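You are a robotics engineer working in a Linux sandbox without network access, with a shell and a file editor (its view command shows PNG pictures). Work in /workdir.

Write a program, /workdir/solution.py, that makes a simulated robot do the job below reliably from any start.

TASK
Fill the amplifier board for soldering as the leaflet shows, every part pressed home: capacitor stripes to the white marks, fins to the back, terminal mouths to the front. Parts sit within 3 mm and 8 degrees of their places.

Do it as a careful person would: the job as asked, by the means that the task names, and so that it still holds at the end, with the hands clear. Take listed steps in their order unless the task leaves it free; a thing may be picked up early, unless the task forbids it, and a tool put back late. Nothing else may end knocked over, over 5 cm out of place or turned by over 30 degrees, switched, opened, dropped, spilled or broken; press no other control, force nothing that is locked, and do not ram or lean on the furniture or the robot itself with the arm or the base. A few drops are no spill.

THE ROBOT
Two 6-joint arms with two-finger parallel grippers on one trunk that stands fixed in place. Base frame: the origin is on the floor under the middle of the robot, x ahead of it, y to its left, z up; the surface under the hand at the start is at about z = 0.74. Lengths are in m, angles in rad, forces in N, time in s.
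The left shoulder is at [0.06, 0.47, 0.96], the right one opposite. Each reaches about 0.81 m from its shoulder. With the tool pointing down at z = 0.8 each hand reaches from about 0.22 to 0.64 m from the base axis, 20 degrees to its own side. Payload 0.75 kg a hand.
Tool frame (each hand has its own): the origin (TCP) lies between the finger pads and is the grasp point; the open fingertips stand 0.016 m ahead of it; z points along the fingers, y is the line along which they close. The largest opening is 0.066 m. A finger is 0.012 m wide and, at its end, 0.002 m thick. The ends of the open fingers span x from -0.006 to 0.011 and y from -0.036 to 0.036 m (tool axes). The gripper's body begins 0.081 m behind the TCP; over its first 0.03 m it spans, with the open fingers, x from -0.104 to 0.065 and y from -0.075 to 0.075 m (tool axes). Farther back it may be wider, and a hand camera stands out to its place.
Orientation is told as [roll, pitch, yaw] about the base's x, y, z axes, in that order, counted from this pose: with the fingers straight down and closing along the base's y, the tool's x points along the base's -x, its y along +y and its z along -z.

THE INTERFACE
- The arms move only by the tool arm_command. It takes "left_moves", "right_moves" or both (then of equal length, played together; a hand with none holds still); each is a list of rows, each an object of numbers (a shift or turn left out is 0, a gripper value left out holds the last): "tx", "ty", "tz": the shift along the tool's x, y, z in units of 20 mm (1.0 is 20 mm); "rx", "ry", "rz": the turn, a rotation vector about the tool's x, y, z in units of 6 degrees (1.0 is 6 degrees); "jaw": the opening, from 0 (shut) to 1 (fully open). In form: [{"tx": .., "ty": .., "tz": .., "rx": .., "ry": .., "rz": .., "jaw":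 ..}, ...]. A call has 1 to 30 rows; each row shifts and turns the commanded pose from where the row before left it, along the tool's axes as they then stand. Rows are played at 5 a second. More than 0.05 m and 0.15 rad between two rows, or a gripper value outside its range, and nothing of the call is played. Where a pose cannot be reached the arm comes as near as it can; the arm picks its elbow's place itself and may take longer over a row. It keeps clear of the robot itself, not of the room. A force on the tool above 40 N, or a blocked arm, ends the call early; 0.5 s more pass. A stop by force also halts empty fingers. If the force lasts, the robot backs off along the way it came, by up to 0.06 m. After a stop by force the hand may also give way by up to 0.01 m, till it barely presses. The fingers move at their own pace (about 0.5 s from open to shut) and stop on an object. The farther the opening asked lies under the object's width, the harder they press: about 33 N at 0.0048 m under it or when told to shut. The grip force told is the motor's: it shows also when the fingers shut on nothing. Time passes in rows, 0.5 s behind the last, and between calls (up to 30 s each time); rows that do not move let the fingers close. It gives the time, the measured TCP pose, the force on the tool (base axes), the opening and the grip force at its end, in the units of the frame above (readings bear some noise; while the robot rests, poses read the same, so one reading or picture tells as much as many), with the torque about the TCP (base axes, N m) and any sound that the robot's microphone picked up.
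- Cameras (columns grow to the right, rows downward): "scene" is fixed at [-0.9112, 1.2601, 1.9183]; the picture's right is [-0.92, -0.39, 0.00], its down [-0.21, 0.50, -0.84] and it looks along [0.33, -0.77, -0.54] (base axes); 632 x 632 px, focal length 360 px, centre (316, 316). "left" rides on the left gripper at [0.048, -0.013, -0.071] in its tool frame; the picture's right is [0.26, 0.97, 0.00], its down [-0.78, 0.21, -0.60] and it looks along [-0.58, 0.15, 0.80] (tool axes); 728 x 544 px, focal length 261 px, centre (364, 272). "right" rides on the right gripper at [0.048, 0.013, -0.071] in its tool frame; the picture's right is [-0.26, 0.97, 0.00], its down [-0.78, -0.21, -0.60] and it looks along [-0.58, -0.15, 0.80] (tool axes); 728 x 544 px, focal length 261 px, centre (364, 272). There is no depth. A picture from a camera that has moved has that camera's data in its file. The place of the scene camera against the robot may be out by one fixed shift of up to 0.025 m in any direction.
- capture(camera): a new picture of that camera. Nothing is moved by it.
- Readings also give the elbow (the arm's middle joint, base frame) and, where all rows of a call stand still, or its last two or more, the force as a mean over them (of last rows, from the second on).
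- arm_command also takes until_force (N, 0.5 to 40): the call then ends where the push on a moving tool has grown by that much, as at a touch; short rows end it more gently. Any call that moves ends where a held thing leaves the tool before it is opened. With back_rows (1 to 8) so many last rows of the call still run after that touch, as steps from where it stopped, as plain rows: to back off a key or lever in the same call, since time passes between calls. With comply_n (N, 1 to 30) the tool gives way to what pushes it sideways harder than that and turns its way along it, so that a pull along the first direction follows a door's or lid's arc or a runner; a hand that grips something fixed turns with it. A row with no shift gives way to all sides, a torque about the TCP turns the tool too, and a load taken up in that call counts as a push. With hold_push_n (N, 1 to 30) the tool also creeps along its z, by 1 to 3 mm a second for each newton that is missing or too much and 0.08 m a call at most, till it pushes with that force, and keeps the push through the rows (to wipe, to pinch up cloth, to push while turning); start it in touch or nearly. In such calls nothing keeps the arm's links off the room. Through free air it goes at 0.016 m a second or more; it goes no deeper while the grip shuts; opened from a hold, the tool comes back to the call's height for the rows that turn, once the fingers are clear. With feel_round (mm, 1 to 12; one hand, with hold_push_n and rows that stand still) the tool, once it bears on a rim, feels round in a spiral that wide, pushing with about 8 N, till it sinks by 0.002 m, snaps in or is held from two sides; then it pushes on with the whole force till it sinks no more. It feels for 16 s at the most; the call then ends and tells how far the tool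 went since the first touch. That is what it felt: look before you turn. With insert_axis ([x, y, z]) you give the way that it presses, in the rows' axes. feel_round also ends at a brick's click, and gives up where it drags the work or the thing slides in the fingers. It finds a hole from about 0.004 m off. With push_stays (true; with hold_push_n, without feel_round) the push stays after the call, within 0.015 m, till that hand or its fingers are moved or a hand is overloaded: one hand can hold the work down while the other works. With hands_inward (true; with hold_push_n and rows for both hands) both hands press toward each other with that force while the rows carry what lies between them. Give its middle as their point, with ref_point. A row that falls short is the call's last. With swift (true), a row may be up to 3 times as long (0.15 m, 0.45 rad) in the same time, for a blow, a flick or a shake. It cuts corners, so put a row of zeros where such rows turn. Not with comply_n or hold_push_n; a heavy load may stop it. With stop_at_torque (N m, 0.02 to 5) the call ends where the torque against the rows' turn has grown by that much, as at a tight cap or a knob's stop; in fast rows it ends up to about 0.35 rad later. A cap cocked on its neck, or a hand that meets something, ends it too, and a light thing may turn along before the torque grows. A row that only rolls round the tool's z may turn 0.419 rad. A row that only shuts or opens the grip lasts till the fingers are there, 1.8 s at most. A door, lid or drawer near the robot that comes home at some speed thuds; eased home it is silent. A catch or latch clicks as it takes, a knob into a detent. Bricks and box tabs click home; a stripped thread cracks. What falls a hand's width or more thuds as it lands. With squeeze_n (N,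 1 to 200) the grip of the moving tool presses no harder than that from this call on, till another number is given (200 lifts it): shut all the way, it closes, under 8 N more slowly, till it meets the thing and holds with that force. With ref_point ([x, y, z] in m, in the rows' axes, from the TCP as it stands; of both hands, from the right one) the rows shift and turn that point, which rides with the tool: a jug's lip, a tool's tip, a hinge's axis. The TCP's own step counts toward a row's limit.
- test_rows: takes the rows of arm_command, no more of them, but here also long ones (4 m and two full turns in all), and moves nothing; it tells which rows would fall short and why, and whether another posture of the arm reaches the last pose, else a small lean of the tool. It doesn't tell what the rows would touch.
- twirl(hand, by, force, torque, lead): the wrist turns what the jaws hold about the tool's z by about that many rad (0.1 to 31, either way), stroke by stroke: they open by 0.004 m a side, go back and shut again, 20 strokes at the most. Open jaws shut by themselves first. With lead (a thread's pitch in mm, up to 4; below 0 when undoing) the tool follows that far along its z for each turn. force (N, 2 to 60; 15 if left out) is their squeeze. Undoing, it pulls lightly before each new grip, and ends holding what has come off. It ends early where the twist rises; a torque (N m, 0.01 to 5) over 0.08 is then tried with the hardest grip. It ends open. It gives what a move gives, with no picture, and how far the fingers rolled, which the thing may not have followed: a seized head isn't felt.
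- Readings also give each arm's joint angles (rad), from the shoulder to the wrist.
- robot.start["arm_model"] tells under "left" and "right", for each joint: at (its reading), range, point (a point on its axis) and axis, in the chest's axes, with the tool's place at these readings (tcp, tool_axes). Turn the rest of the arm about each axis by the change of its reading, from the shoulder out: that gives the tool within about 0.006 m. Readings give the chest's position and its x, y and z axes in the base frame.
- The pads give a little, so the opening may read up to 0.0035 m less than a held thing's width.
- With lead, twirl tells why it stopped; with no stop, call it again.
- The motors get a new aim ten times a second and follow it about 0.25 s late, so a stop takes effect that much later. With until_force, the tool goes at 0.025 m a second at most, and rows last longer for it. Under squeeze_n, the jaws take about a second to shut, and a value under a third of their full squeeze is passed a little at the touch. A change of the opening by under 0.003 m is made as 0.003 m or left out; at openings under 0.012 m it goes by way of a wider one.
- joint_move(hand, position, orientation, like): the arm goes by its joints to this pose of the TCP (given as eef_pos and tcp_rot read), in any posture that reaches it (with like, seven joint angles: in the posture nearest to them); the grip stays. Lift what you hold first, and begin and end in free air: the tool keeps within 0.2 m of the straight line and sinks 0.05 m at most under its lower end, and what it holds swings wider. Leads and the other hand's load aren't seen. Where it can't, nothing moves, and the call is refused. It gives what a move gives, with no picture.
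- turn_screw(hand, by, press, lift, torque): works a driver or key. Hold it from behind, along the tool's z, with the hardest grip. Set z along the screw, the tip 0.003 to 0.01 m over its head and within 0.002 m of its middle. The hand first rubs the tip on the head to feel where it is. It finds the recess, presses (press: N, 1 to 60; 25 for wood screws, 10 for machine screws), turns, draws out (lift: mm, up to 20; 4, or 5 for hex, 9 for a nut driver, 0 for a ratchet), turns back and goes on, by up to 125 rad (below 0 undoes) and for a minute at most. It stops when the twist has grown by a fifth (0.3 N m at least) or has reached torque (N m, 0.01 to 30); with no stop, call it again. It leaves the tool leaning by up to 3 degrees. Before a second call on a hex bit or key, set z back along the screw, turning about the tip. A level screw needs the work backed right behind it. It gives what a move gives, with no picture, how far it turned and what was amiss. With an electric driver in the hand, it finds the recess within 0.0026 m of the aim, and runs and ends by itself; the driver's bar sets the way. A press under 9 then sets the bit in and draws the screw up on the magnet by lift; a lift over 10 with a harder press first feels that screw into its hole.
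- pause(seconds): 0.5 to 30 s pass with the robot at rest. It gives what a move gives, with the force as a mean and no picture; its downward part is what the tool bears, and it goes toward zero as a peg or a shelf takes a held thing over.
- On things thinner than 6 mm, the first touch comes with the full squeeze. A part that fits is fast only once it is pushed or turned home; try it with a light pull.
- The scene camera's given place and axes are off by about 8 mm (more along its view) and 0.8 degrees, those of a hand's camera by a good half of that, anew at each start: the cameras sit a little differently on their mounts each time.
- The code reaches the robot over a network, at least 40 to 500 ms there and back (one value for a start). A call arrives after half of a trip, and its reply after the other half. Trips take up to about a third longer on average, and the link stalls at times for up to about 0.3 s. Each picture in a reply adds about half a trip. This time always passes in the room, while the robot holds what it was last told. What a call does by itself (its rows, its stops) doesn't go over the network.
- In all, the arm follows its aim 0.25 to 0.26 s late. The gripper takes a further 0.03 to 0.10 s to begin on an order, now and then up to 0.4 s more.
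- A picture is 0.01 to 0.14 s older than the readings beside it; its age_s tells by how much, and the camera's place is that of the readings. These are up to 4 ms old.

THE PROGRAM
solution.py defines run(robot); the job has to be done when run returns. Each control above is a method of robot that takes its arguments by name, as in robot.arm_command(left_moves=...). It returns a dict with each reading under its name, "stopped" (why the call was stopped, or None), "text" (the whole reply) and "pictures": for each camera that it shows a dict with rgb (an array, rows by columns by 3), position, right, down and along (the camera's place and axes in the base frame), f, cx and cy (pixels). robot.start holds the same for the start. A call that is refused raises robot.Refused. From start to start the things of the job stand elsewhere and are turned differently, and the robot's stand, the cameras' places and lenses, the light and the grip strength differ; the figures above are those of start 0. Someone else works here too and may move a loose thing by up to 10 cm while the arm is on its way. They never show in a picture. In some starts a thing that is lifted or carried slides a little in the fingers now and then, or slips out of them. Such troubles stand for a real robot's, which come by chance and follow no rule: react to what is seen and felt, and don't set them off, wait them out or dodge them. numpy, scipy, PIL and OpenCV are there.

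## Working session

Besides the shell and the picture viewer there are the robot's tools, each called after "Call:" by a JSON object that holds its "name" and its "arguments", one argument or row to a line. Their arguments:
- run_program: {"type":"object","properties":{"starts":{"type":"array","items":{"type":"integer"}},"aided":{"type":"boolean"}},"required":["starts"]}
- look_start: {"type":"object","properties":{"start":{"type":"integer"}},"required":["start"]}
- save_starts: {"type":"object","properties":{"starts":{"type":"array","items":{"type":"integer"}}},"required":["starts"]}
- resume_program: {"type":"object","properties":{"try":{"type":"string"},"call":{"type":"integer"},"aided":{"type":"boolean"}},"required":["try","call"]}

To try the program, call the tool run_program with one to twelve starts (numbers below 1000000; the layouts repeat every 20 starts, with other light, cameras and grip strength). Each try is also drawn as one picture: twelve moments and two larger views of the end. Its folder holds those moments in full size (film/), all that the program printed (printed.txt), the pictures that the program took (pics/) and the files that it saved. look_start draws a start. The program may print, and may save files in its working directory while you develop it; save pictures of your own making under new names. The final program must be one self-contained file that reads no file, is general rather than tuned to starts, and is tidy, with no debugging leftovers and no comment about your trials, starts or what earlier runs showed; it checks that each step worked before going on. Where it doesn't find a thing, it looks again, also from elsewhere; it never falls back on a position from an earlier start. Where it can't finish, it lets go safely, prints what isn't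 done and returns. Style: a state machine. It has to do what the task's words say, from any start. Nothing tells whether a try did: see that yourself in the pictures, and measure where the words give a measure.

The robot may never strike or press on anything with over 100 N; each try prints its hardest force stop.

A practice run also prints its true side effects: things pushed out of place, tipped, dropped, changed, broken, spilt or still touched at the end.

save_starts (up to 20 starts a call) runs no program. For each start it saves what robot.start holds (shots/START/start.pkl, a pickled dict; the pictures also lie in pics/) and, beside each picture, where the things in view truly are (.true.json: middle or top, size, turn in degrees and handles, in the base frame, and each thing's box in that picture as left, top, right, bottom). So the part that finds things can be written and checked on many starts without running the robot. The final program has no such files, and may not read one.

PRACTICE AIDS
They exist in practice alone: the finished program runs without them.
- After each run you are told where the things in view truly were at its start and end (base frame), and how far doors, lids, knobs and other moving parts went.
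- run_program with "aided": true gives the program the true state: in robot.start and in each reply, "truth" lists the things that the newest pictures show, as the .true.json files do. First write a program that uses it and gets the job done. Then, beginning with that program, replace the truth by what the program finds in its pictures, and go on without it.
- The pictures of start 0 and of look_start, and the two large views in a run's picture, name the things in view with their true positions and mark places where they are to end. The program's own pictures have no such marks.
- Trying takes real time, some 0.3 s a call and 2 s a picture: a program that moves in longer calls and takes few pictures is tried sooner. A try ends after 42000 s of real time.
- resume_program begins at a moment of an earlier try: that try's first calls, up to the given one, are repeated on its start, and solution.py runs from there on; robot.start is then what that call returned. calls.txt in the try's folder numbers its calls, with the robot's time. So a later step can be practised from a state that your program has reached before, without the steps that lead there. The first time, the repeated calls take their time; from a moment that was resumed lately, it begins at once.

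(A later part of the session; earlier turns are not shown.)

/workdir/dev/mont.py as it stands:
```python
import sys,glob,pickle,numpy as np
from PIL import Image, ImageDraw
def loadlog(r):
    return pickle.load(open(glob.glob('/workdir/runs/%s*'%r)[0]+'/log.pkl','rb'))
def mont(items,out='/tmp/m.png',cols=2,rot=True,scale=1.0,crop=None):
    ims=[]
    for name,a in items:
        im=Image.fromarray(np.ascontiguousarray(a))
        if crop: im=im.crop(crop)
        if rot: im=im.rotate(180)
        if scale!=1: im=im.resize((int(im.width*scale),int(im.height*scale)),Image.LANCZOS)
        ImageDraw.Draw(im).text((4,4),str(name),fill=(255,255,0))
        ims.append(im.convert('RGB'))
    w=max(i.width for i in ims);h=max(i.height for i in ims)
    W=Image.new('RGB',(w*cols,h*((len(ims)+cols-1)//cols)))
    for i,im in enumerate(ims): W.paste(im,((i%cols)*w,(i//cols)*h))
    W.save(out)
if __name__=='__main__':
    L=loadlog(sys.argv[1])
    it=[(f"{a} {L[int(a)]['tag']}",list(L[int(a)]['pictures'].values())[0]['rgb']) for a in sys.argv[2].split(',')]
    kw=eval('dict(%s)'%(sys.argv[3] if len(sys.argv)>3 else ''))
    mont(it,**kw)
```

Call:
{"name": "run_program", "arguments": {
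  "starts": [6],
  "aided": true
}}

```text
start 6: the program ran to its end; ended at 184 s after 117 calls; force stops 0; side effects: none; picture: runs/005_start6/film.png
truly, at the start (base frame, m): big capacitor middle [0.64, 0.21, 0.782], turned -90.0 degrees; big capacitor middle [0.64, 0.35, 0.782], turned 90.0 degrees; medium capacitor middle [0.565, 0.21, 0.777], turned -90.0 degrees; medium capacitor middle [0.64, -0.35, 0.777], turned -90.0 degrees; slim capacitor middle [0.49, 0.28, 0.773], turned 90.0 degrees; cement resistor middle [0.49, 0.21, 0.774], turned -90.0 degrees; cement resistor middle [0.565, 0.28, 0.774], turned -90.0 degrees; cement resistor middle [0.49, -0.28, 0.774], turned -90.0 degrees; copper coil middle [0.565, 0.35, 0.772], turned -90.0 degrees; copper coil middle [0.565, -0.21, 0.772], turned -90.0 degrees; finned transistor middle [0.645, 0.28, 0.777], turned -90.0 degrees; finned transistor middle [0.645, -0.21, 0.777], turned -90.0 degrees; speaker relay middle [0.64, -0.28, 0.774], turned 90.0 degrees; bridge rectifier middle [0.49, 0.35, 0.772], turned -90.0 degrees; terminal block middle [0.49, -0.21, 0.771], turned -90.0 degrees; terminal block middle [0.565, -0.28, 0.771], turned 90.0 degrees
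truly, at the end (base frame, m): big capacitor middle [0.64, 0.21, 0.782], turned -90.0 degrees; big capacitor middle [0.64, 0.35, 0.782], turned 90.0 degrees; medium capacitor middle [0.64, -0.35, 0.777], turned -90.0 degrees; slim capacitor middle [0.49, -0.35, 0.773], turned -90.0 degrees; cement resistor middle [0.49, -0.28, 0.774], turned -90.0 degrees; cement resistor middle [0.565, -0.35, 0.774], turned -90.0 degrees; finned transistor middle [0.645, 0.28, 0.777], turned -90.0 degrees; finned transistor middle [0.645, -0.21, 0.777], turned -90.0 degrees; cartridge fuse middle [0.459, -0.045, 0.764], turned -90.0 degrees; bare amplifier board middle [0.575, 0.0, 0.779], turned -90.0 degrees; blue job board middle [0.565, 0.0, 0.752], turned -90.0 degrees
2  0.   67.48] F [1.3, -1.9, -0.7] gap 0.0659 0.1 None [] 2.5s
86 cap left  0.8s
87  left t 147.8 cmd [0.57 0.16 0.87] err [-288.4   77.1  -11.8] [ 0.03  0.17 67.43] F [2.7, -2.0, 0.0] gap 0.0659 0.1 None [] 1.3s
88 cap left  0.7s
89  left t 152.5 cmd [0.5  0.25 0.9 ] err [-324.4  -41.5  -11.4] [-0.29 -0.34 67.61] F [1.8, -2.5, -0.9] gap 0.0659 0.2 None [] 2.7s
90 cap left  0.7s
91  left t 154.7 cmd [0.52 0.28 0.84] err [-357.3  -53.8   13.5] [-0.98 -0.29 67.72] F [0.2, -0.1, 1.5] gap 0.0659 0.0 None [] 1.1s
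92 cap left  0.7s
93  left t 157.2 cmd [0.595 0.28  0.84 ] err [-405.4   11.7   12. ] [-0.59 -0.32 67.61] F [0.7, -2.2, -0.2] gap 0.0659 0.0 None [] 1.3s
94 cap left  0.7s
95  left t 159.7 cmd [0.66 0.28 0.85] err [-446.7   72.3   12. ] [-0.88  0.03 67.47] F [0.4, -1.3, -0.7] gap 0.0659 0.0 None [] 1.4s
96 cap left  0.7s
97  left t 161.6 cmd [0.66 0.35 0.85] err [-475.1   14.8   11.1] [-0.27 -1.1  67.58] F [1.7, -2.5, 0.0] gap 0.0659 0.0 None [] 1.1s
98 cap left  0.8s
99  left t 163.7 cmd [0.58 0.35 0.84] err [-420.5  -37.    11. ] [ 1.7  -3.1  67.47] F [0.5, 1.5, -0.6] gap 0.0659 0.1 None [] 1.1s
100 cap left  0.7s
101  left t 165.5 cmd [0.51 0.35 0.84] err [-350.5  -37.2   11. ] [ 1.7  -3.1  67.47] F [-0.2, 2.0, 0.5] gap 0.0659 0.2 None [] 0.9s
102 cap left  0.7s
103  left t 167.2 cmd [0.51 0.21 0.84] err [-350.   101.7   10.9] [ 1.64 -3.   67.47] F [-1.2, 1.9, -0.9] gap 0.0659 0.1 None [] 0.8s
104 cap left  0.7s
105  left t 169.3 cmd [0.58 0.21 0.84] err [-397.2  145.3   14.5] [ 0.98 -2.78 67.58] F [0.4, -3.0, -0.6] gap 0.0659 0.1 None [] 1.1s
106 cap left  0.7s
107  left t 171.0 cmd [0.66 0.21 0.86] err [-477.   146.2   -4.9] [-9.65 16.03 76.84] F [0.6, -1.6, -1.0] gap 0.0659 0.0 None [] 0.9s
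108 cap left  0.8s
109  left t 172.7 cmd [0.55 0.28 0.87] err [-367.    76.2  -14.9] [ -1.68  -3.52 157.55] F [0.5, -1.8, -0.6] gap 0.0659 0.1 None [] 0.9s
110 cap left  0.7s
111  left t 176.2 cmd [0.55 0.28 0.87] err [-367.2   79.   -13.8] [ 1.61 -2.6  37.06] F [0.3, -0.4, 0.8] gap 0.0659 0.1 None [] 2.1s
112 cap left  0.7s
113  left t 179.8 cmd [0.45 0.25 0.87] err [-308.    59.1  -18.7] [ 1.44 -3.15 69.18] F [-0.5, 2.4, -1.4] gap 0.0659 0.0 None [] 2.1s
114 cap left  0.7s
115  left t 181.4 cmd [0.46 0.05 0.84] err [-318.   259.1   11.3] [ 1.44 -3.15 69.18] F [-0.6, 1.6, -0.7] gap 0.0659 0.0 None [] 0.9s
116 cap left  0.7s
117 away left t 183.9 cmd [0.4  0.35 0.98] err [-376.9  -21.5  -77.6] [ 1.12 -3.72 67.95] F [0.2, 0.3, -1.7] gap 0.0659 0.1 None [] 1.4s
```

```bash
cd /workdir/runs/005_start6; grep -v cap printed.txt | cut -c1-150 | head -48; cd /workdir/dev; python3 -c "
from mont import *
L=loadlog('005')
for i,d in enumerate(L):
    if d['stopped'] or len(set(d.keys())-set(L[1].keys())-{'taken'})>2 : print(i,d['stopped'],set(d.keys())-set(L[1].keys()))
print(L[4]['text'][-600:])
"
```

```text
1  left t 2.0 cmd [0.42 0.25 1.  ] err [-2.9  1.8  1.9] [-0.29  0.4   0.12] F [-2.3, 1.5, -0.3] gap 0.0659 0.0 None [] 1.5s
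2  right t 4.3 cmd [ 0.42 -0.25  1.  ] err [ 0.7  2.2 -3.8] [-0.23  0.8  -0.28] F [3.6, 3.6, 1.3] gap 0.0659 0.0 None [] 1.7s
3  right t 8.4 cmd [ 0.42 -0.17  1.  ] err [-3.9 -0.4 -0.3] [ 0.2   0.47 -0.08] F [-2.5, -0.7, -0.6] gap 0.0659 0.0 None [] 3.0s
4  left t 10.9 cmd [0.44 0.   0.93] err [-1.4 33.2 11.5] [-0.23  0.   -0.29] F [-1.9, 2.4, 0.4] gap 0.0659 0.1 None [] 2.1s
6  left t 15.6 cmd [0.44 0.02 0.93] err [-3.5 33.3 -1.5] [0.92 0.86 0.11] F [5.7, -6.0, 0.2] gap 0.0659 0.1 None [] 3.2s
8  left t 22.9 cmd [0.44 0.02 0.93] err [-3.  33.   0.5] [ 0.69  0.57 -0.62] F [3.5, -4.0, 0.2] gap 0.0659 0.1 None [] 4.8s
10  left t 25.3 cmd [ 0.44  -0.06   0.955] err [-1.4 95.2 -7.5] [-0.27 -0.04 68.01] F [-2.2, 2.2, 0.7] gap 0.0196 0.0 None [] 1.4s
12  left t 30.2 cmd [ 0.44  -0.06   0.955] err [-1.9 96.5 -8.8] [ 0.3  -0.01 68.11] F [-1.8, 1.8, 0.6] gap 0.0196 0.2 None [] 3.2s
14  left t 34.8 cmd [0.42 0.3  1.  ] err [-322.6 -147.3  -11.5] [-0.22 -0.66 67.26] F [1.4, -3.2, -0.4] gap 0.0659 0.0 None [] 3.0s
15  right t 38.9 cmd [ 0.42 -0.3   1.  ] err [-4.   0.7 -0.9] [0.69 0.58 0.4 ] F [-3.8, -1.7, -1.4] gap 0.0659 0.2 None [] 3.0s
16  right t 41.8 cmd [ 0.58 -0.18  0.9 ] err [-0.3 -2.9 -0.9] [0.29 0.59 0.02] F [-7.0, -4.6, -1.2] gap 0.0659 0.1 None [] 2.3s
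18  right t 44.6 cmd [ 0.6  -0.14  0.9 ] err [-1.4 -1.4 -1.6] [-0.01  0.84 -0.5 ] F [-2.4, -1.2, 0.4] gap 0.0659 0.1 None [] 1.7s
20  right t 46.5 cmd [ 0.56 -0.1   0.92] err [ 8.2 -7.9 -6.8] [ 0.68 -0.77 -2.97] F [-2.4, -1.9, 0.1] gap 0.0659 0.2 None [] 1.1s
22  right t 49.1 cmd [ 0.6  -0.08  0.9 ] err [  8.  -10.5 -19.9] [ 0.11  0.3  -2.85] F [8.0, 5.8, -0.3] gap 0.0659 0.0 None [] 1.5s
24  right t 51.4 cmd [ 0.62 -0.04  0.92] err [ 11.1 -13.7  -7.1] [ 0.25 -0.46 -2.43] F [-6.2, -5.7, 0.0] gap 0.0659 0.0 None [] 1.4s
26  right t 53.9 cmd [ 0.58 -0.    0.9 ] err [ 13.9 -12.5  -6.6] [ 0.24 -0.61 -3.06] F [-6.8, -6.5, -0.3] gap 0.0659 0.2 None [] 1.4s
28  right t 56.0 cmd [ 0.52 -0.    0.9 ] err [ 33.3 -11.6 -10.6] [ 3.15 -4.51 -2.44] F [-3.5, -3.0, 0.9] gap 0.0659 0.0 None [] 1.3s
30  right t 58.5 cmd [ 0.48 -0.02  0.88] err [51.3 -3.4 -0.8] [  4.75 -10.63  14.29] F [-1.0, -0.5, 0.4] gap 0.0659 0.2 None [] 1.6s
32  right t 61.0 cmd [ 0.5  -0.1   0.86] err [70.4  6.8 -5.4] [  4.72 -10.08  13.86] F [-4.8, -3.6, -0.3] gap 0.0659 0.0 None [] 1.5s
34  right t 63.3 cmd [ 0.52 -0.1   0.86] err [52.9  8.8  0.4] [ 10.56  -5.82 -56.41] F [-3.7, -2.0, -0.2] gap 0.0659 0.0 None [] 1.5s
36  right t 66.0 cmd [ 0.57 -0.16  0.87] err [-18.9  -8.3 -22.3] [ 10.09  -5.44 -56.53] F [6.4, 4.9, -0.6] gap 0.0659 0.1 None [] 1.6s
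38  right t 70.7 cmd [ 0.5  -0.25  0.9 ] err [-63.6  86.3 -38. ] [ 10.16  -5.93 -56.26] F [3.6, 3.2, -1.0] gap 0.0659 0.2 None [] 3.1s
40  right t 73.2 cmd [ 0.52 -0.28  0.84] err [-86.9  94.8 -32.1] [ 11.78  -6.31 -56.14] F [1.4, 1.9, 1.0] gap 0.0659 0.1 None [] 1.5s
42  right t 75.7 cmd [ 0.595 -0.28   0.84 ] err [-122.5   30.2  -34.7] [ 11.35  -5.98 -56.39] F [-2.2, -1.2, 0.8] gap 0.0659 0.0 None [] 1.6s
44  right t 78.2 cmd [ 0.66 -0.28  0.85] err [-155.6  -24.   -38. ] [ 11.    -5.47 -56.07] F [-1.9, -1.0, 0.3] gap 0.0659 0.0 None [] 1.6s
46  right t 80.8 cmd [ 0.66 -0.35  0.85] err [-210.1    8.5  -55.1] [ 10.99  -5.64 -56.24] F [2.5, 1.7, -1.1] gap 0.0659 0.2 None [] 1.5s
48  right t 83.3 cmd [ 0.58 -0.35  0.84] err [-170.7   72.9  -52.5] [ 10.71  -5.79 -56.58] F [3.8, 0.2, -1.2] gap 0.0659 0.2 None [] 1.5s
50  right t 85.8 cmd [ 0.51 -0.35  0.84] err [-140.2  128.7  -54. ] [ 10.43  -5.92 -56.1 ] F [0.7, 0.5, -1.5] gap 0.0659 0.0 None [] 1.5s
52  right t 88.7 cmd [ 0.51 -0.21  0.84] err [-29.2  68.9 -22.3] [ 10.59  -6.02 -56.2 ] F [-4.8, -3.3, 0.7] gap 0.0659 0.0 None [] 1.8s
54  right t 91.2 cmd [ 0.58 -0.21  0.84] err [-59.9  10.6 -22. ] [ 10.77  -5.93 -56.39] F [-1.7, 0.1, -0.3] gap 0.0659 0.0 None [] 1.5s
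56  right t 93.9 cmd [ 0.66 -0.21  0.86] err [-98.2 -57.7 -31.7] [ 10.37  -5.14 -56.02] F [4.5, 2.4, -2.0] gap 0.0659 0.0 None [] 1.8s
58  right t 98.3 cmd [ 0.55 -0.28  0.87] err [-105.2   62.4  -43.6] [ 10.6   -6.01 -56.65] F [3.2, 1.7, -2.0] gap 0.0659 0.1 None [] 2.9s
60  right t 105.2 cmd [ 0.55 -0.28  0.87] err [-107.7   63.6  -43.3] [ 10.21  -5.45 -51.96] F [1.8, 0.5, -1.5] gap 0.0659 0.1 None [] 4.9s
62  right t 109.9 cmd [ 0.45 -0.25  0.87] err [-42.7 125.4 -31.6] [ 11.01  -5.87 -53.17] F [-2.5, -2.8, 0.0] gap 0.0659 0.1 None [] 3.4s
64  right t 112.8 cmd [ 0.46 -0.05  0.84] err [71.4 14.2  7.9] [ 10.92  -5.78 -52.77] F [-2.4, -1.9, 1.7] gap 0.0659 0.0 None [] 1.9s
66 away right t 117.1 cmd [ 0.4  -0.35  0.98] err [-155.9  168.4  -61.4] [ 11.17  -6.61 -52.57] F [2.7, 2.6, -0.8] gap 0.0659 0.0 None [] 3.1s
67  left t 120.0 cmd [0.58 0.18 0.9 ] err [-310.6   73.4   -5.1] [-0.95  0.11 67.44] F [-1.0, -1.1, 1.2] gap 0.0659 0.0 None [] 2.1s
69  left t 122.6 cmd [0.6  0.14 0.9 ] err [-287.7  119.8   -9.3] [-0.23  0.18 68.2 ] F [-1.3, 1.6, -1.0] gap 0.0659 0.0 None [] 1.6s
71  left t 125.0 cmd [0.56 0.1  0.92] err [-225.7  108.1   -9.1] [-0.3  -0.05 67.88] F [-2.4, 3.3, -1.5] gap 0.0659 0.1 None [] 1.4s
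73  left t 127.5 cmd [0.6  0.08 0.9 ] err [-229.6  155.3   -5.4] [-0.88  0.1  67.61] F [0.6, 1.0, 1.3] gap 0.0659 0.0 None [] 1.6s
75  left t 129.8 cmd [0.62 0.04 0.92] err [-210.5  200.4  -10.4] [-0.24  0.48 67.15] F [-2.6, 1.0, 0.5] gap 0.0659 0.0 None [] 1.4s
77  left t 132.3 cmd [0.58 0.   0.9 ] err [-146.3  190.4   -9.7] [-0.27 -0.1  68.03] F [-1.5, 2.9, 0.6] gap 0.0659 0.0 None [] 1.4s
79  left t 134.8 cmd [0.52 0.   0.9 ] err [-107.6  134.2   -8.6] [-0.01 -0.11 68.13] F [-3.6, 3.2, -0.2] gap 0.0659 0.1 None [] 1.4s
81  left t 138.1 cmd [0.48 0.02 0.88] err [-102.6   84.    -8.6] [-0.08 -0.32 67.3 ] F [-2.1, 3.7, 0.1] gap 0.0659 0.0 None [] 1.9s
83  left t 140.6 cmd [0.5  0.1  0.86] err [-186.5   52.2  -12.5] [ 0.22 -0.22 67.9 ] F [2.5, -2.4, -0.7] gap 0.0659 0.1 None [] 1.4s
85  left t 145.3 cmd [0.52 0.1  0.86] err [-201.6   69.4  -13.6] [ 0.22  0.   67.48] F [1.3, -1.9, -0.7] gap 0.0659 0.1 None [] 2.5s
87  left t 147.8 cmd [0.57 0.16 0.87] err [-288.4   77.1  -11.8] [ 0.03  0.17 67.43] F [2.7, -2.0, 0.0] gap 0.0659 0.1 None [] 1.3s
89  left t 152.5 cmd [0.5  0.25 0.9 ] err [-324.4  -41.5  -11.4] [-0.29 -0.34 67.61] F [1.8, -2.5, -0.9] gap 0.0659 0.2 None [] 2.7s
16 None {"right joints allow a turn about the tool's z of", 'left_mean force', 'right_mean force'}
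18 None {"right joints allow a turn about the tool's z of", 'left_mean force', 'right_mean force'}
22 None {"right joints allow a turn about the tool's z of", 'left_mean force', 'right_mean force'}
24 None {"right joints allow a turn about the tool's z of", 'left_mean force', 'right_mean force'}
26 None {"right joints allow a turn about the tool's z of", 'left_mean force', 'right_mean force'}
32 None {"right joints allow a turn about the tool's z of", 'left_mean force', 'right_mean force'}
36 None {"right joints allow a turn about the tool's z of", 'left_mean force', 'right_mean force'}
38 None {"right joints allow a turn about the tool's z of", 'left_mean force', 'right_mean force'}
40 None {"right joints allow a turn about the tool's z of", 'left_mean force', 'right_mean force'}
42 None {"right joints allow a turn about the tool's z of", 'left_mean force', 'right_mean force'}
44 None {"right joints allow a turn about the tool's z of", 'left_mean force', 'right_mean force'}
46 None {"right joints allow a turn about the tool's z of", 'left_mean force', 'right_mean force'}
48 None {"right joints allow a turn about the tool's z of", 'left_mean force', 'right_mean force'}
50 None {"right joints allow a turn about the tool's z of", 'left_mean force', 'right_mean force'}
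52 None {"right joints allow a turn about the tool's z of", 'left_mean force', 'right_mean force'}
54 None {"right joints allow a turn about the tool's z of", 'left_mean force', 'right_mean force'}
56 None {"right joints allow a turn about the tool's z of", 'left_mean force', 'right_mean force'}
58 None {"right joints allow a turn about the tool's z of", 'left_mean force', 'right_mean force'}
62 None {"right joints allow a turn about the tool's z of", 'left_mean force', 'right_mean force'}
 0.2531, 1.064]
left hand out of reach, approached as far as the arm can: row 8 (row 8: the arm is stretched; short by 0.008 m and 0.0 rad)
right_eef_pos: [0.4163, -0.1703, 0.9997]
right_tcp_rot: [0.014, -0.948, 1.558]
right_ft_force: [-4.0, -1.0, 0.0]
right_moment: [-0.06, 0.0, 0.0]
right_finger_gap: 0.0659
right_finger_force: 0.1
right_joint angles: [0.368, 0.176, 0.0, 1.836, 1.08, 1.035, -1.749]
right_elbow: [0.1638, -0.43, 1.245]
left joints allow a turn about the tool's z of: [3.84, -2.094]
chest position: [-0.0, 0.0, 0.9599]
chest axes: [[1.0, 0.0, 0.0], [0.0, 1.0, 0.0], [0.0, 0.0, 1.0]]
```

```bash
cd /workdir/dev; python3 mont.py 005 5,7,9,13; python3 -c "
from mont import *
L=loadlog('005')
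for i,d in enumerate(L[:66]):
    for l in d['text'].split('\n'):
        if 'reach' in l or 'short' in l: print(i,l[:260])
"
```

```text
4 left hand out of reach, approached as far as the arm can: row 8 (row 8: the arm is stretched; short by 0.008 m and 0.0 rad)
10 left hand out of reach, approached as far as the arm can: row 4 (row 4: the arm is stretched; short by 0.004 m and 0.052 rad)
20 right hand out of reach, approached as far as the arm can: row 2 (row 2: the arm is stretched; short by 0.016 m and 0.052 rad)
28 right hand out of reach, approached as far as the arm can: row 3 (row 3: the arm is stretched; short by 0.019 m and 0.087 rad)
30 right hand out of reach, approached as far as the arm can: row 5 (row 5: the arm is stretched; short by 0.006 m and 0.105 rad)
34 right hand out of reach, approached as far as the arm can: row 4 (row 4: joint 2 at its end (1 is at the shoulder); short by 0.004 m and 0.105 rad)
60 right hand out of reach, approached as far as the arm can: row 27 (row 27: joint 6 at its end (1 is at the shoulder); short by 0.002 m and 0.07 rad)
64 right hand out of reach, approached as far as the arm can: row 6 (row 6: joint 2 at its end (1 is at the shoulder); short by 0.022 m and 0.0 rad)
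```

View /tmp/m.png

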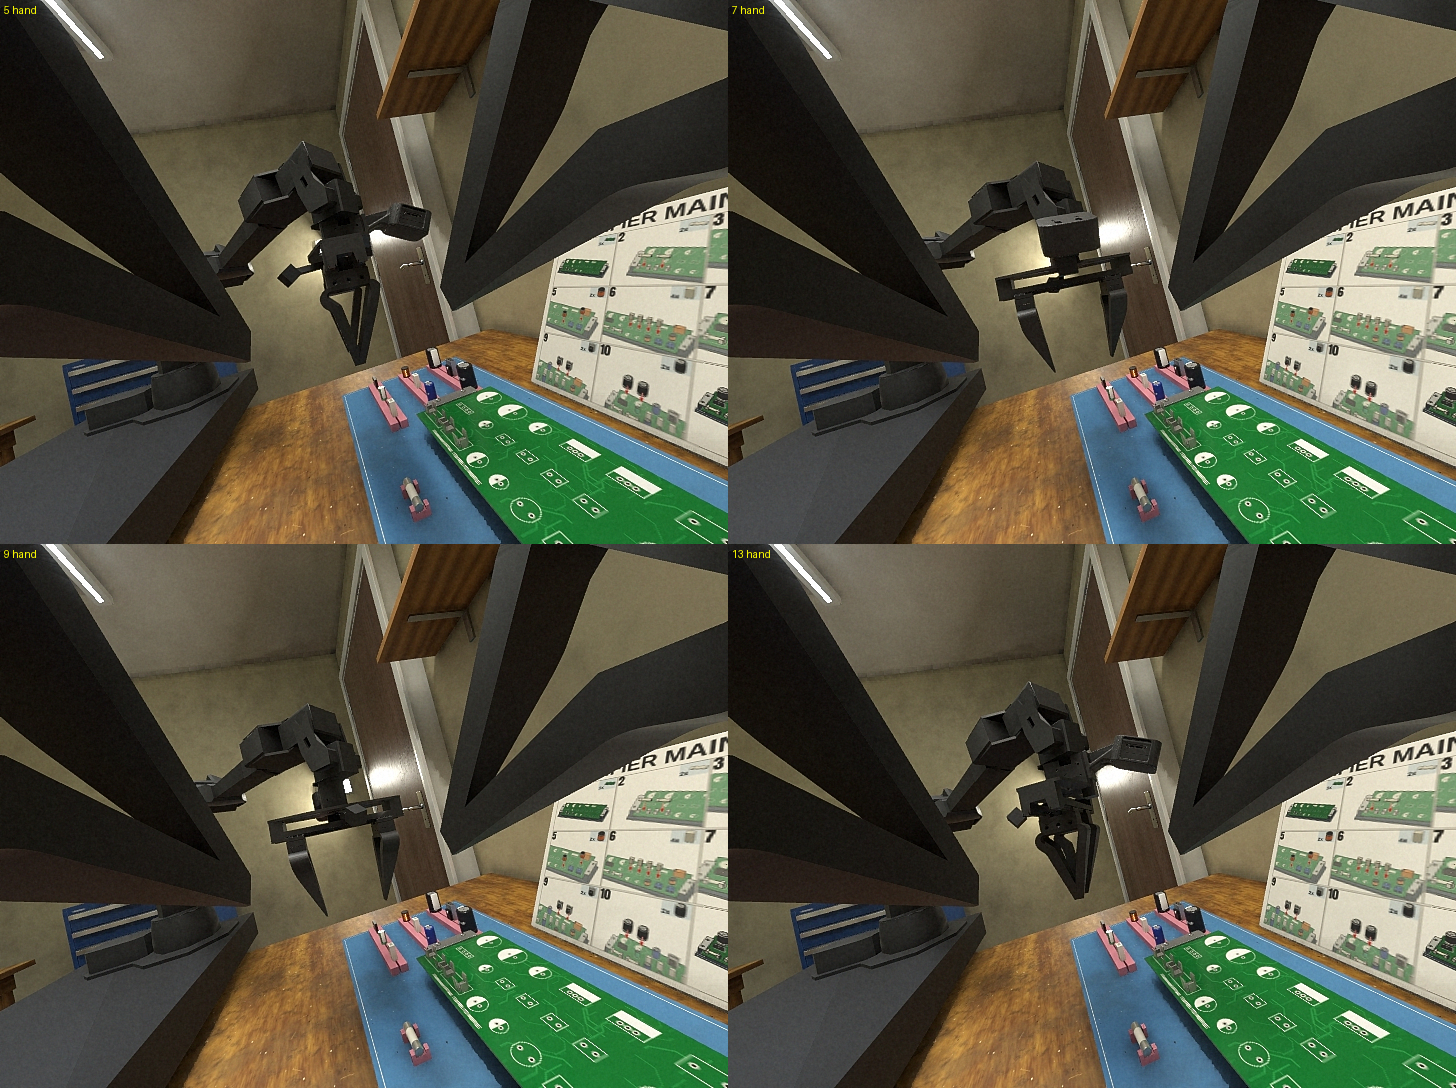

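```bash
cd /workdir/dev; cat > lib0.py <<'E'
import numpy as np, pickle, time, os
from scipy.spatial.transform import Rotation as Ro
np.set_printoptions(precision=4,suppress=True,linewidth=200)
R0=np.diag([-1.,1,-1])
def Rrpy(r): return Ro.from_euler('xyz',r).as_matrix()@R0
def rv(v): return Ro.from_rotvec(v).as_matrix()
def lg(R): return Ro.from_matrix(R).as_rotvec()
def tool(yaw,pitch,roll=0):
    return rv([0,0,np.radians(yaw)])@rv([np.radians(roll),0,0])@rv([0,-np.radians(pitch),0])@R0
SH={'left':np.array([0.06,0.47,0.96]),'right':np.array([0.06,-0.47,0.96])}
def wrist(h,p,R): return np.linalg.norm(np.array(p)-0.2*R[:,2]-SH[h])
def lean(h,p,R,lim=0.585):
    # lean the tool outward from the shoulder until the wrist is in reach
    d=np.array(p)-SH[h]; ax=np.cross(d,[0,0,1.]); ax/=np.linalg.norm(ax)
    for a in range(0,70):
        Rn=rv(ax*np.radians(a))@R
        if wrist(h,p,Rn)<=lim: return Rn
    raise ValueError('reach')
class Bot:
    def __init__(s,robot):
        s.r=robot; s.last=robot.start; s.log=[]
        s.cmd={h:s.meas(h) for h in ('left','right')}
        s.jaw={'left':1.,'right':1.}
        s.keep('start',robot.start)
    def meas(s,h):
        return np.array(s.last[h+'_eef_pos']),Rrpy(s.last[h+'_tcp_rot'])
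    def keep(s,tag,rep):
        d={k:v for k,v in rep.items()}; d['tag']=tag; d['cmd']=dict(s.cmd); d['jaw']=dict(s.jaw)
        s.log.append(d)
    def save(s):
        pickle.dump(s.log,open('log.pkl','wb'))
    def rows(s,h,p,R,jaw=None,step=0.03,ang=0.12,n=None):
        p0,Ra=s.cmd[h]
        w=lg(Ra.T@R)
        n=n or max(1,int(np.ceil(max(np.linalg.norm(p-p0)/step,np.linalg.norm(w)/ang))))
        out=[];Rc=Ra
        for i in range(n):
            pn=p0+(p-p0)*(i+1)/n; Rn=Ra@rv(w*(i+1)/n)
            if i<n-1: Rn=lean(h,pn,Rn,0.598)
            t=Rc.T@((p-p0)/n)/0.02; r=lg(Rc.T@Rn)/np.radians(6)
            row=dict(tx=t[0],ty=t[1],tz=t[2],rx=r[0],ry=r[1],rz=r[2])
            if jaw is not None: row['jaw']=jaw
            out.append({k:float(v) for k,v in row.items()}); Rc=Rn
        return out
    def go(s,h,p,R,jaw=None,tag='',step=0.03,still=1,n=None,quiet=False,**kw):
        p=np.array(p,float)
        rows=s.rows(h,p,R,jaw,step,0.1,n)+[{'tx':0.}]*still
        t0=time.time(); bad=''
        for i in range(0,len(rows),30):
            rep=s.r.arm_command(**{h+'_moves':rows[i:i+30]},**kw)
            bad=[l for l in rep['text'].split('\n') if 'out of reach' in l]
            if bad or rep['stopped']: break
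        s.last=rep; s.cmd[h]=(p,R)
        if jaw is not None: s.jaw[h]=jaw
        s.keep(tag,rep)
        pm,Rm=s.meas(h)
        if not quiet or bad or rep['stopped']: print(len(s.log)-1,tag,h[0],'t',rep['t'],'cmd',p,'err',((pm-p)*1000).round(1),np.degrees(lg(Rm@R.T)).round(1),'F',rep[h+'_ft_force'],'gap',rep[h+'_finger_gap'],rep[h+'_finger_force'],rep['stopped'] or '',bad or '')
        if bad or rep['stopped']: s.cmd[h]=(pm,Rm)
        return rep
    def cap(s,c,tag=''):
        rep=s.r.capture(camera=c); s.keep(tag,rep); return rep
E
cat > e2.py <<'E'
def run(robot):
    b=Bot(robot)
    def v(h,p,R,jaw=None,tag=''):
        b.go(h,p,lean(h,p,R),jaw=jaw,still=2,quiet=True); b.cap(h,tag)
    b.go('left',[0.42,0.3,1.0],tool(0,0),jaw=1.)
    b.go('right',[0.42,-0.3,1.0],tool(0,0))
    for h,s in (('right',-1),('left',1)):
        for p,y,t,j in [([0.58,0.18,0.9],0,5,1),([0.60,0.14,0.9],20,15,1),([0.56,0.1,0.92],30,10,1),([0.6,0.08,0.88],35,25,1),([0.62,0.04,0.88],35,35,1),([0.58,0.0,0.87],40,33,1),
                    ([0.52,0.0,0.87],40,18,1),([0.48,0.02,0.86],0,5,1),([0.50,0.1,0.86],0,0,1),([0.52,0.1,0.86],90,0,1),([0.57,0.14,0.87],90,0,1),([0.6,0.07,0.87],110,0,1),([0.6,0.1,0.89],150,0,1),
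                    ([0.50,0.25,0.9],0,0,1),([0.52,0.28,0.84],0,0,1),([0.595,0.28,0.84],0,0,1),([0.66,0.28,0.85],0,12,1),([0.66,0.35,0.85],0,10,1),([0.58,0.35,0.84],0,0,1),([0.51,0.35,0.84],0,0,1),([0.51,0.21,0.84],0,0,1),([0.58,0.21,0.84],0,0,1),([0.66,0.21,0.86],10,20,1),
                    ([0.58,0.28,0.87],90,0,1),([0.58,0.28,0.87],160,0,1),([0.58,0.28,0.87],20,0,1),([0.58,0.28,0.87],-70,0,1),([0.45,0.25,0.87],0,0,1),([0.46,0.05,0.84],0,0,1)]:
            v(h,[p[0],s*p[1],p[2]],tool(-s*y,t),j)
        b.go(h,[0.40,s*0.35,0.98],tool(0,0),tag='away'); 
    b.save()
E
cat lib0.py e2.py > ../solution.py
```

```text
(no output)
```

Call:
{"name": "run_program", "arguments": {
  "starts": [6],
  "aided": true
}}

```text
start 6: the program ran to its end; ended at 209 s after 120 calls; force stops 0; side effects: none; picture: runs/006_start6/film.png
truly, at the start (base frame, m): big capacitor middle [0.64, 0.21, 0.782], turned -90.0 degrees; big capacitor middle [0.64, 0.35, 0.782], turned 90.0 degrees; medium capacitor middle [0.565, 0.21, 0.777], turned -90.0 degrees; medium capacitor middle [0.64, -0.35, 0.777], turned -90.0 degrees; slim capacitor middle [0.49, 0.28, 0.773], turned 90.0 degrees; cement resistor middle [0.49, 0.21, 0.774], turned -90.0 degrees; cement resistor middle [0.565, 0.28, 0.774], turned -90.0 degrees; cement resistor middle [0.49, -0.28, 0.774], turned -90.0 degrees; copper coil middle [0.565, 0.35, 0.772], turned -90.0 degrees; copper coil middle [0.565, -0.21, 0.772], turned -90.0 degrees; finned transistor middle [0.645, 0.28, 0.777], turned -90.0 degrees; finned transistor middle [0.645, -0.21, 0.777], turned -90.0 degrees; speaker relay middle [0.64, -0.28, 0.774], turned 90.0 degrees; bridge rectifier middle [0.49, 0.35,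 0.772], turned -90.0 degrees; terminal block middle [0.49, -0.21, 0.771], turned -90.0 degrees; terminal block middle [0.565, -0.28, 0.771], turned 90.0 degrees
truly, at the end (base frame, m): big capacitor middle [0.64, 0.21, 0.782], turned -90.0 degrees; big capacitor middle [0.64, 0.35, 0.782], turned 90.0 degrees; medium capacitor middle [0.565, 0.21, 0.777], turned -90.0 degrees; medium capacitor middle [0.64, -0.35, 0.777], turned -90.0 degrees; slim capacitor middle [0.49, 0.28, 0.773], turned 90.0 degrees; slim capacitor middle [0.49, -0.35, 0.773], turned -90.0 degrees; cement resistor middle [0.49, 0.21, 0.774], turned -90.0 degrees; cement resistor middle [0.49, -0.28, 0.774], turned -90.0 degrees; cement resistor middle [0.565, -0.35, 0.774], turned -90.0 degrees; finned transistor middle [0.645, -0.21, 0.777], turned -90.0 degrees; speaker relay middle [0.64, -0.28, 0.774], turned 90.0 degrees; bridge rectifier middle [0.49, 0.35, 0.772], turned -90.0 degrees; terminal block middle [0.565, -0.28, 0.771], turned 90.0 degrees; cartridge fuse middle [0.459, 0.045, 0.764], turned -90.0 degrees; cartridge fuse middle [0.459, -0.045, 0.764], turned -90.0 degrees; bare amplifier board middle [0.575, 0.0, 0.779], turned -90.0 degrees
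1  l t 2.2 cmd [0.42 0.3  1.  ] err [-0.4 -0.2  2.8] [-0.6 -0.1  0.3] F [0.2, 0.0, 1.4] gap 0.0659 0.0  
2  r t 4.9 cmd [ 0.42 -0.3   1.  ] err [ 2.3  3.3 -3. ] [ 0.1  0.7 -0.1] F [3.6, 3.1, 1.2] gap 0.0659 0.0  
61 away r t 106.8 cmd [ 0.4  -0.35  0.98] err [ 0.8  2.6 -3.9] [ 0.7  0.4 -0.1] F [3.4, 1.6, 0.7] gap 0.0659 0.0  
120 away l t 208.6 cmd [0.4  0.35 0.98] err [ 1.3 -2.5 -2.7] [-0.3  0.2  0.2] F [2.7, -0.6, 0.2] gap 0.0659 0.0
```

```bash
cd /workdir/dev; python3 mont.py 006 8,20,26,28,67,87
```

```text
(no output)
```

View /tmp/m.png

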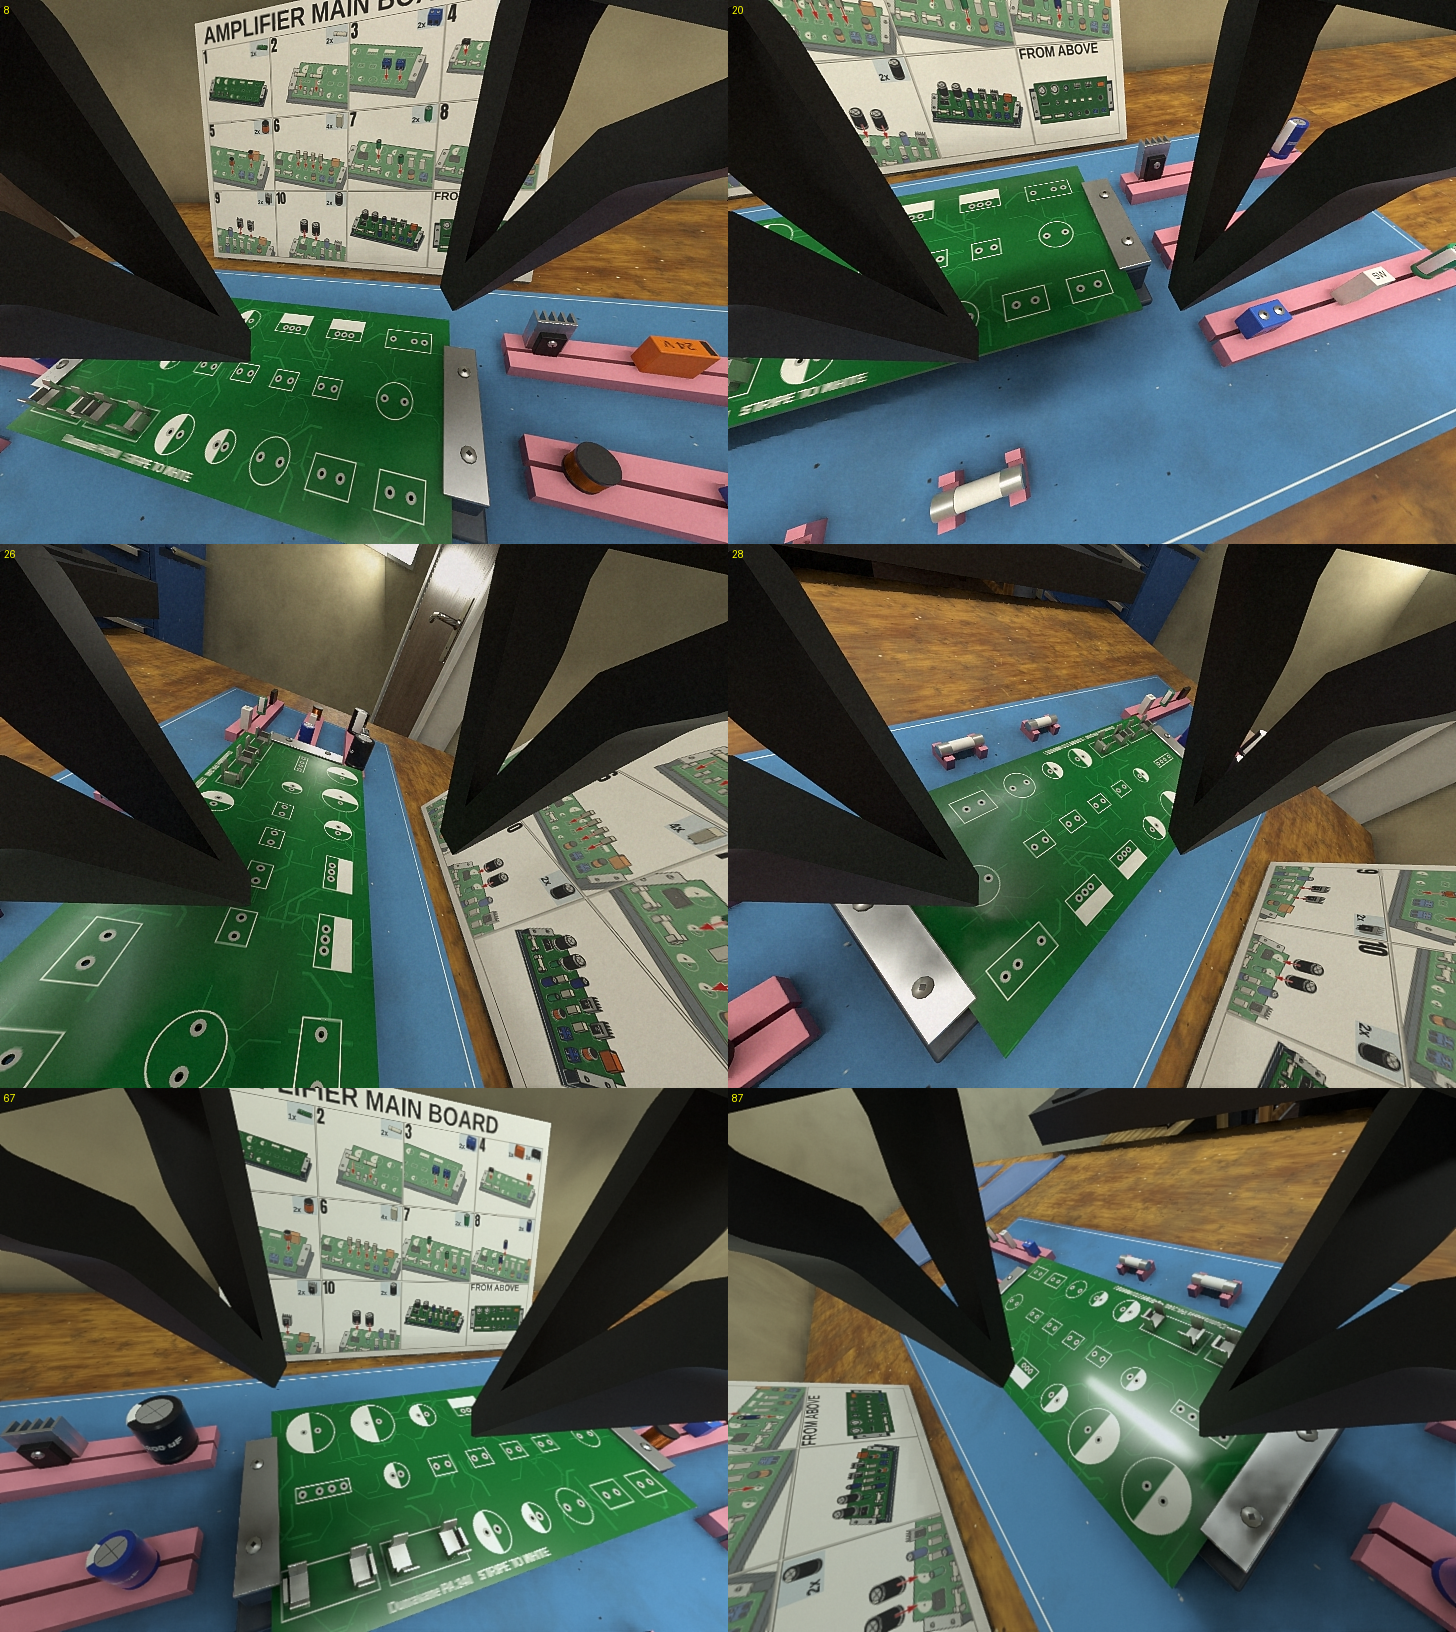

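```bash
cd /workdir/dev; cat > vis0.py <<'E'
import numpy as np, cv2
from kin import *
def campose(p):
    R=np.array([p['right'],p['down'],p['along']]).T
    return np.array(p['position'],float),Ro.from_matrix(R).as_matrix()
def proj(P,c,R,f=260.8,cx=363.5,cy=271.5):
    X=(P-c)@R
    return np.stack([cx+f*X[...,0]/X[...,2],cy+f*X[...,1]/X[...,2]],-1),X[...,2]
def ortho(rgb,c,R,z,x0,x1,y0,y1,res=0.00025,f=260.8):
    # top-down view as seen from the robot: up = +x, left = +y
    xs=np.arange(x1,x0,-res); ys=np.arange(y1,y0,-res)
    P=np.stack(np.broadcast_arrays(xs[:,None],ys[None,:],z),-1)
    uv,d=proj(P,c,R,f); uv[d<=0]=-9
    return cv2.remap(rgb,uv[...,0].astype(np.float32),uv[...,1].astype(np.float32),cv2.INTER_CUBIC)
def pic(d): return list(d['pictures'].values())[0]
E
cat > /tmp/a.py <<'E'
import sys; sys.path.insert(0,'/workdir/dev')
from vis0 import *; from mont import *
L=loadlog('006')
it=[]
for i in (8,67,20):
    p=pic(L[i]); c,R=campose(p)
    it.append((i,ortho(p['rgb'],c,R,0.79,0.49,0.67,-0.18,0.18,0.0004)))
mont(it,cols=1,rot=False)
E
python3 /tmp/a.py
```

```text
(no output)
```

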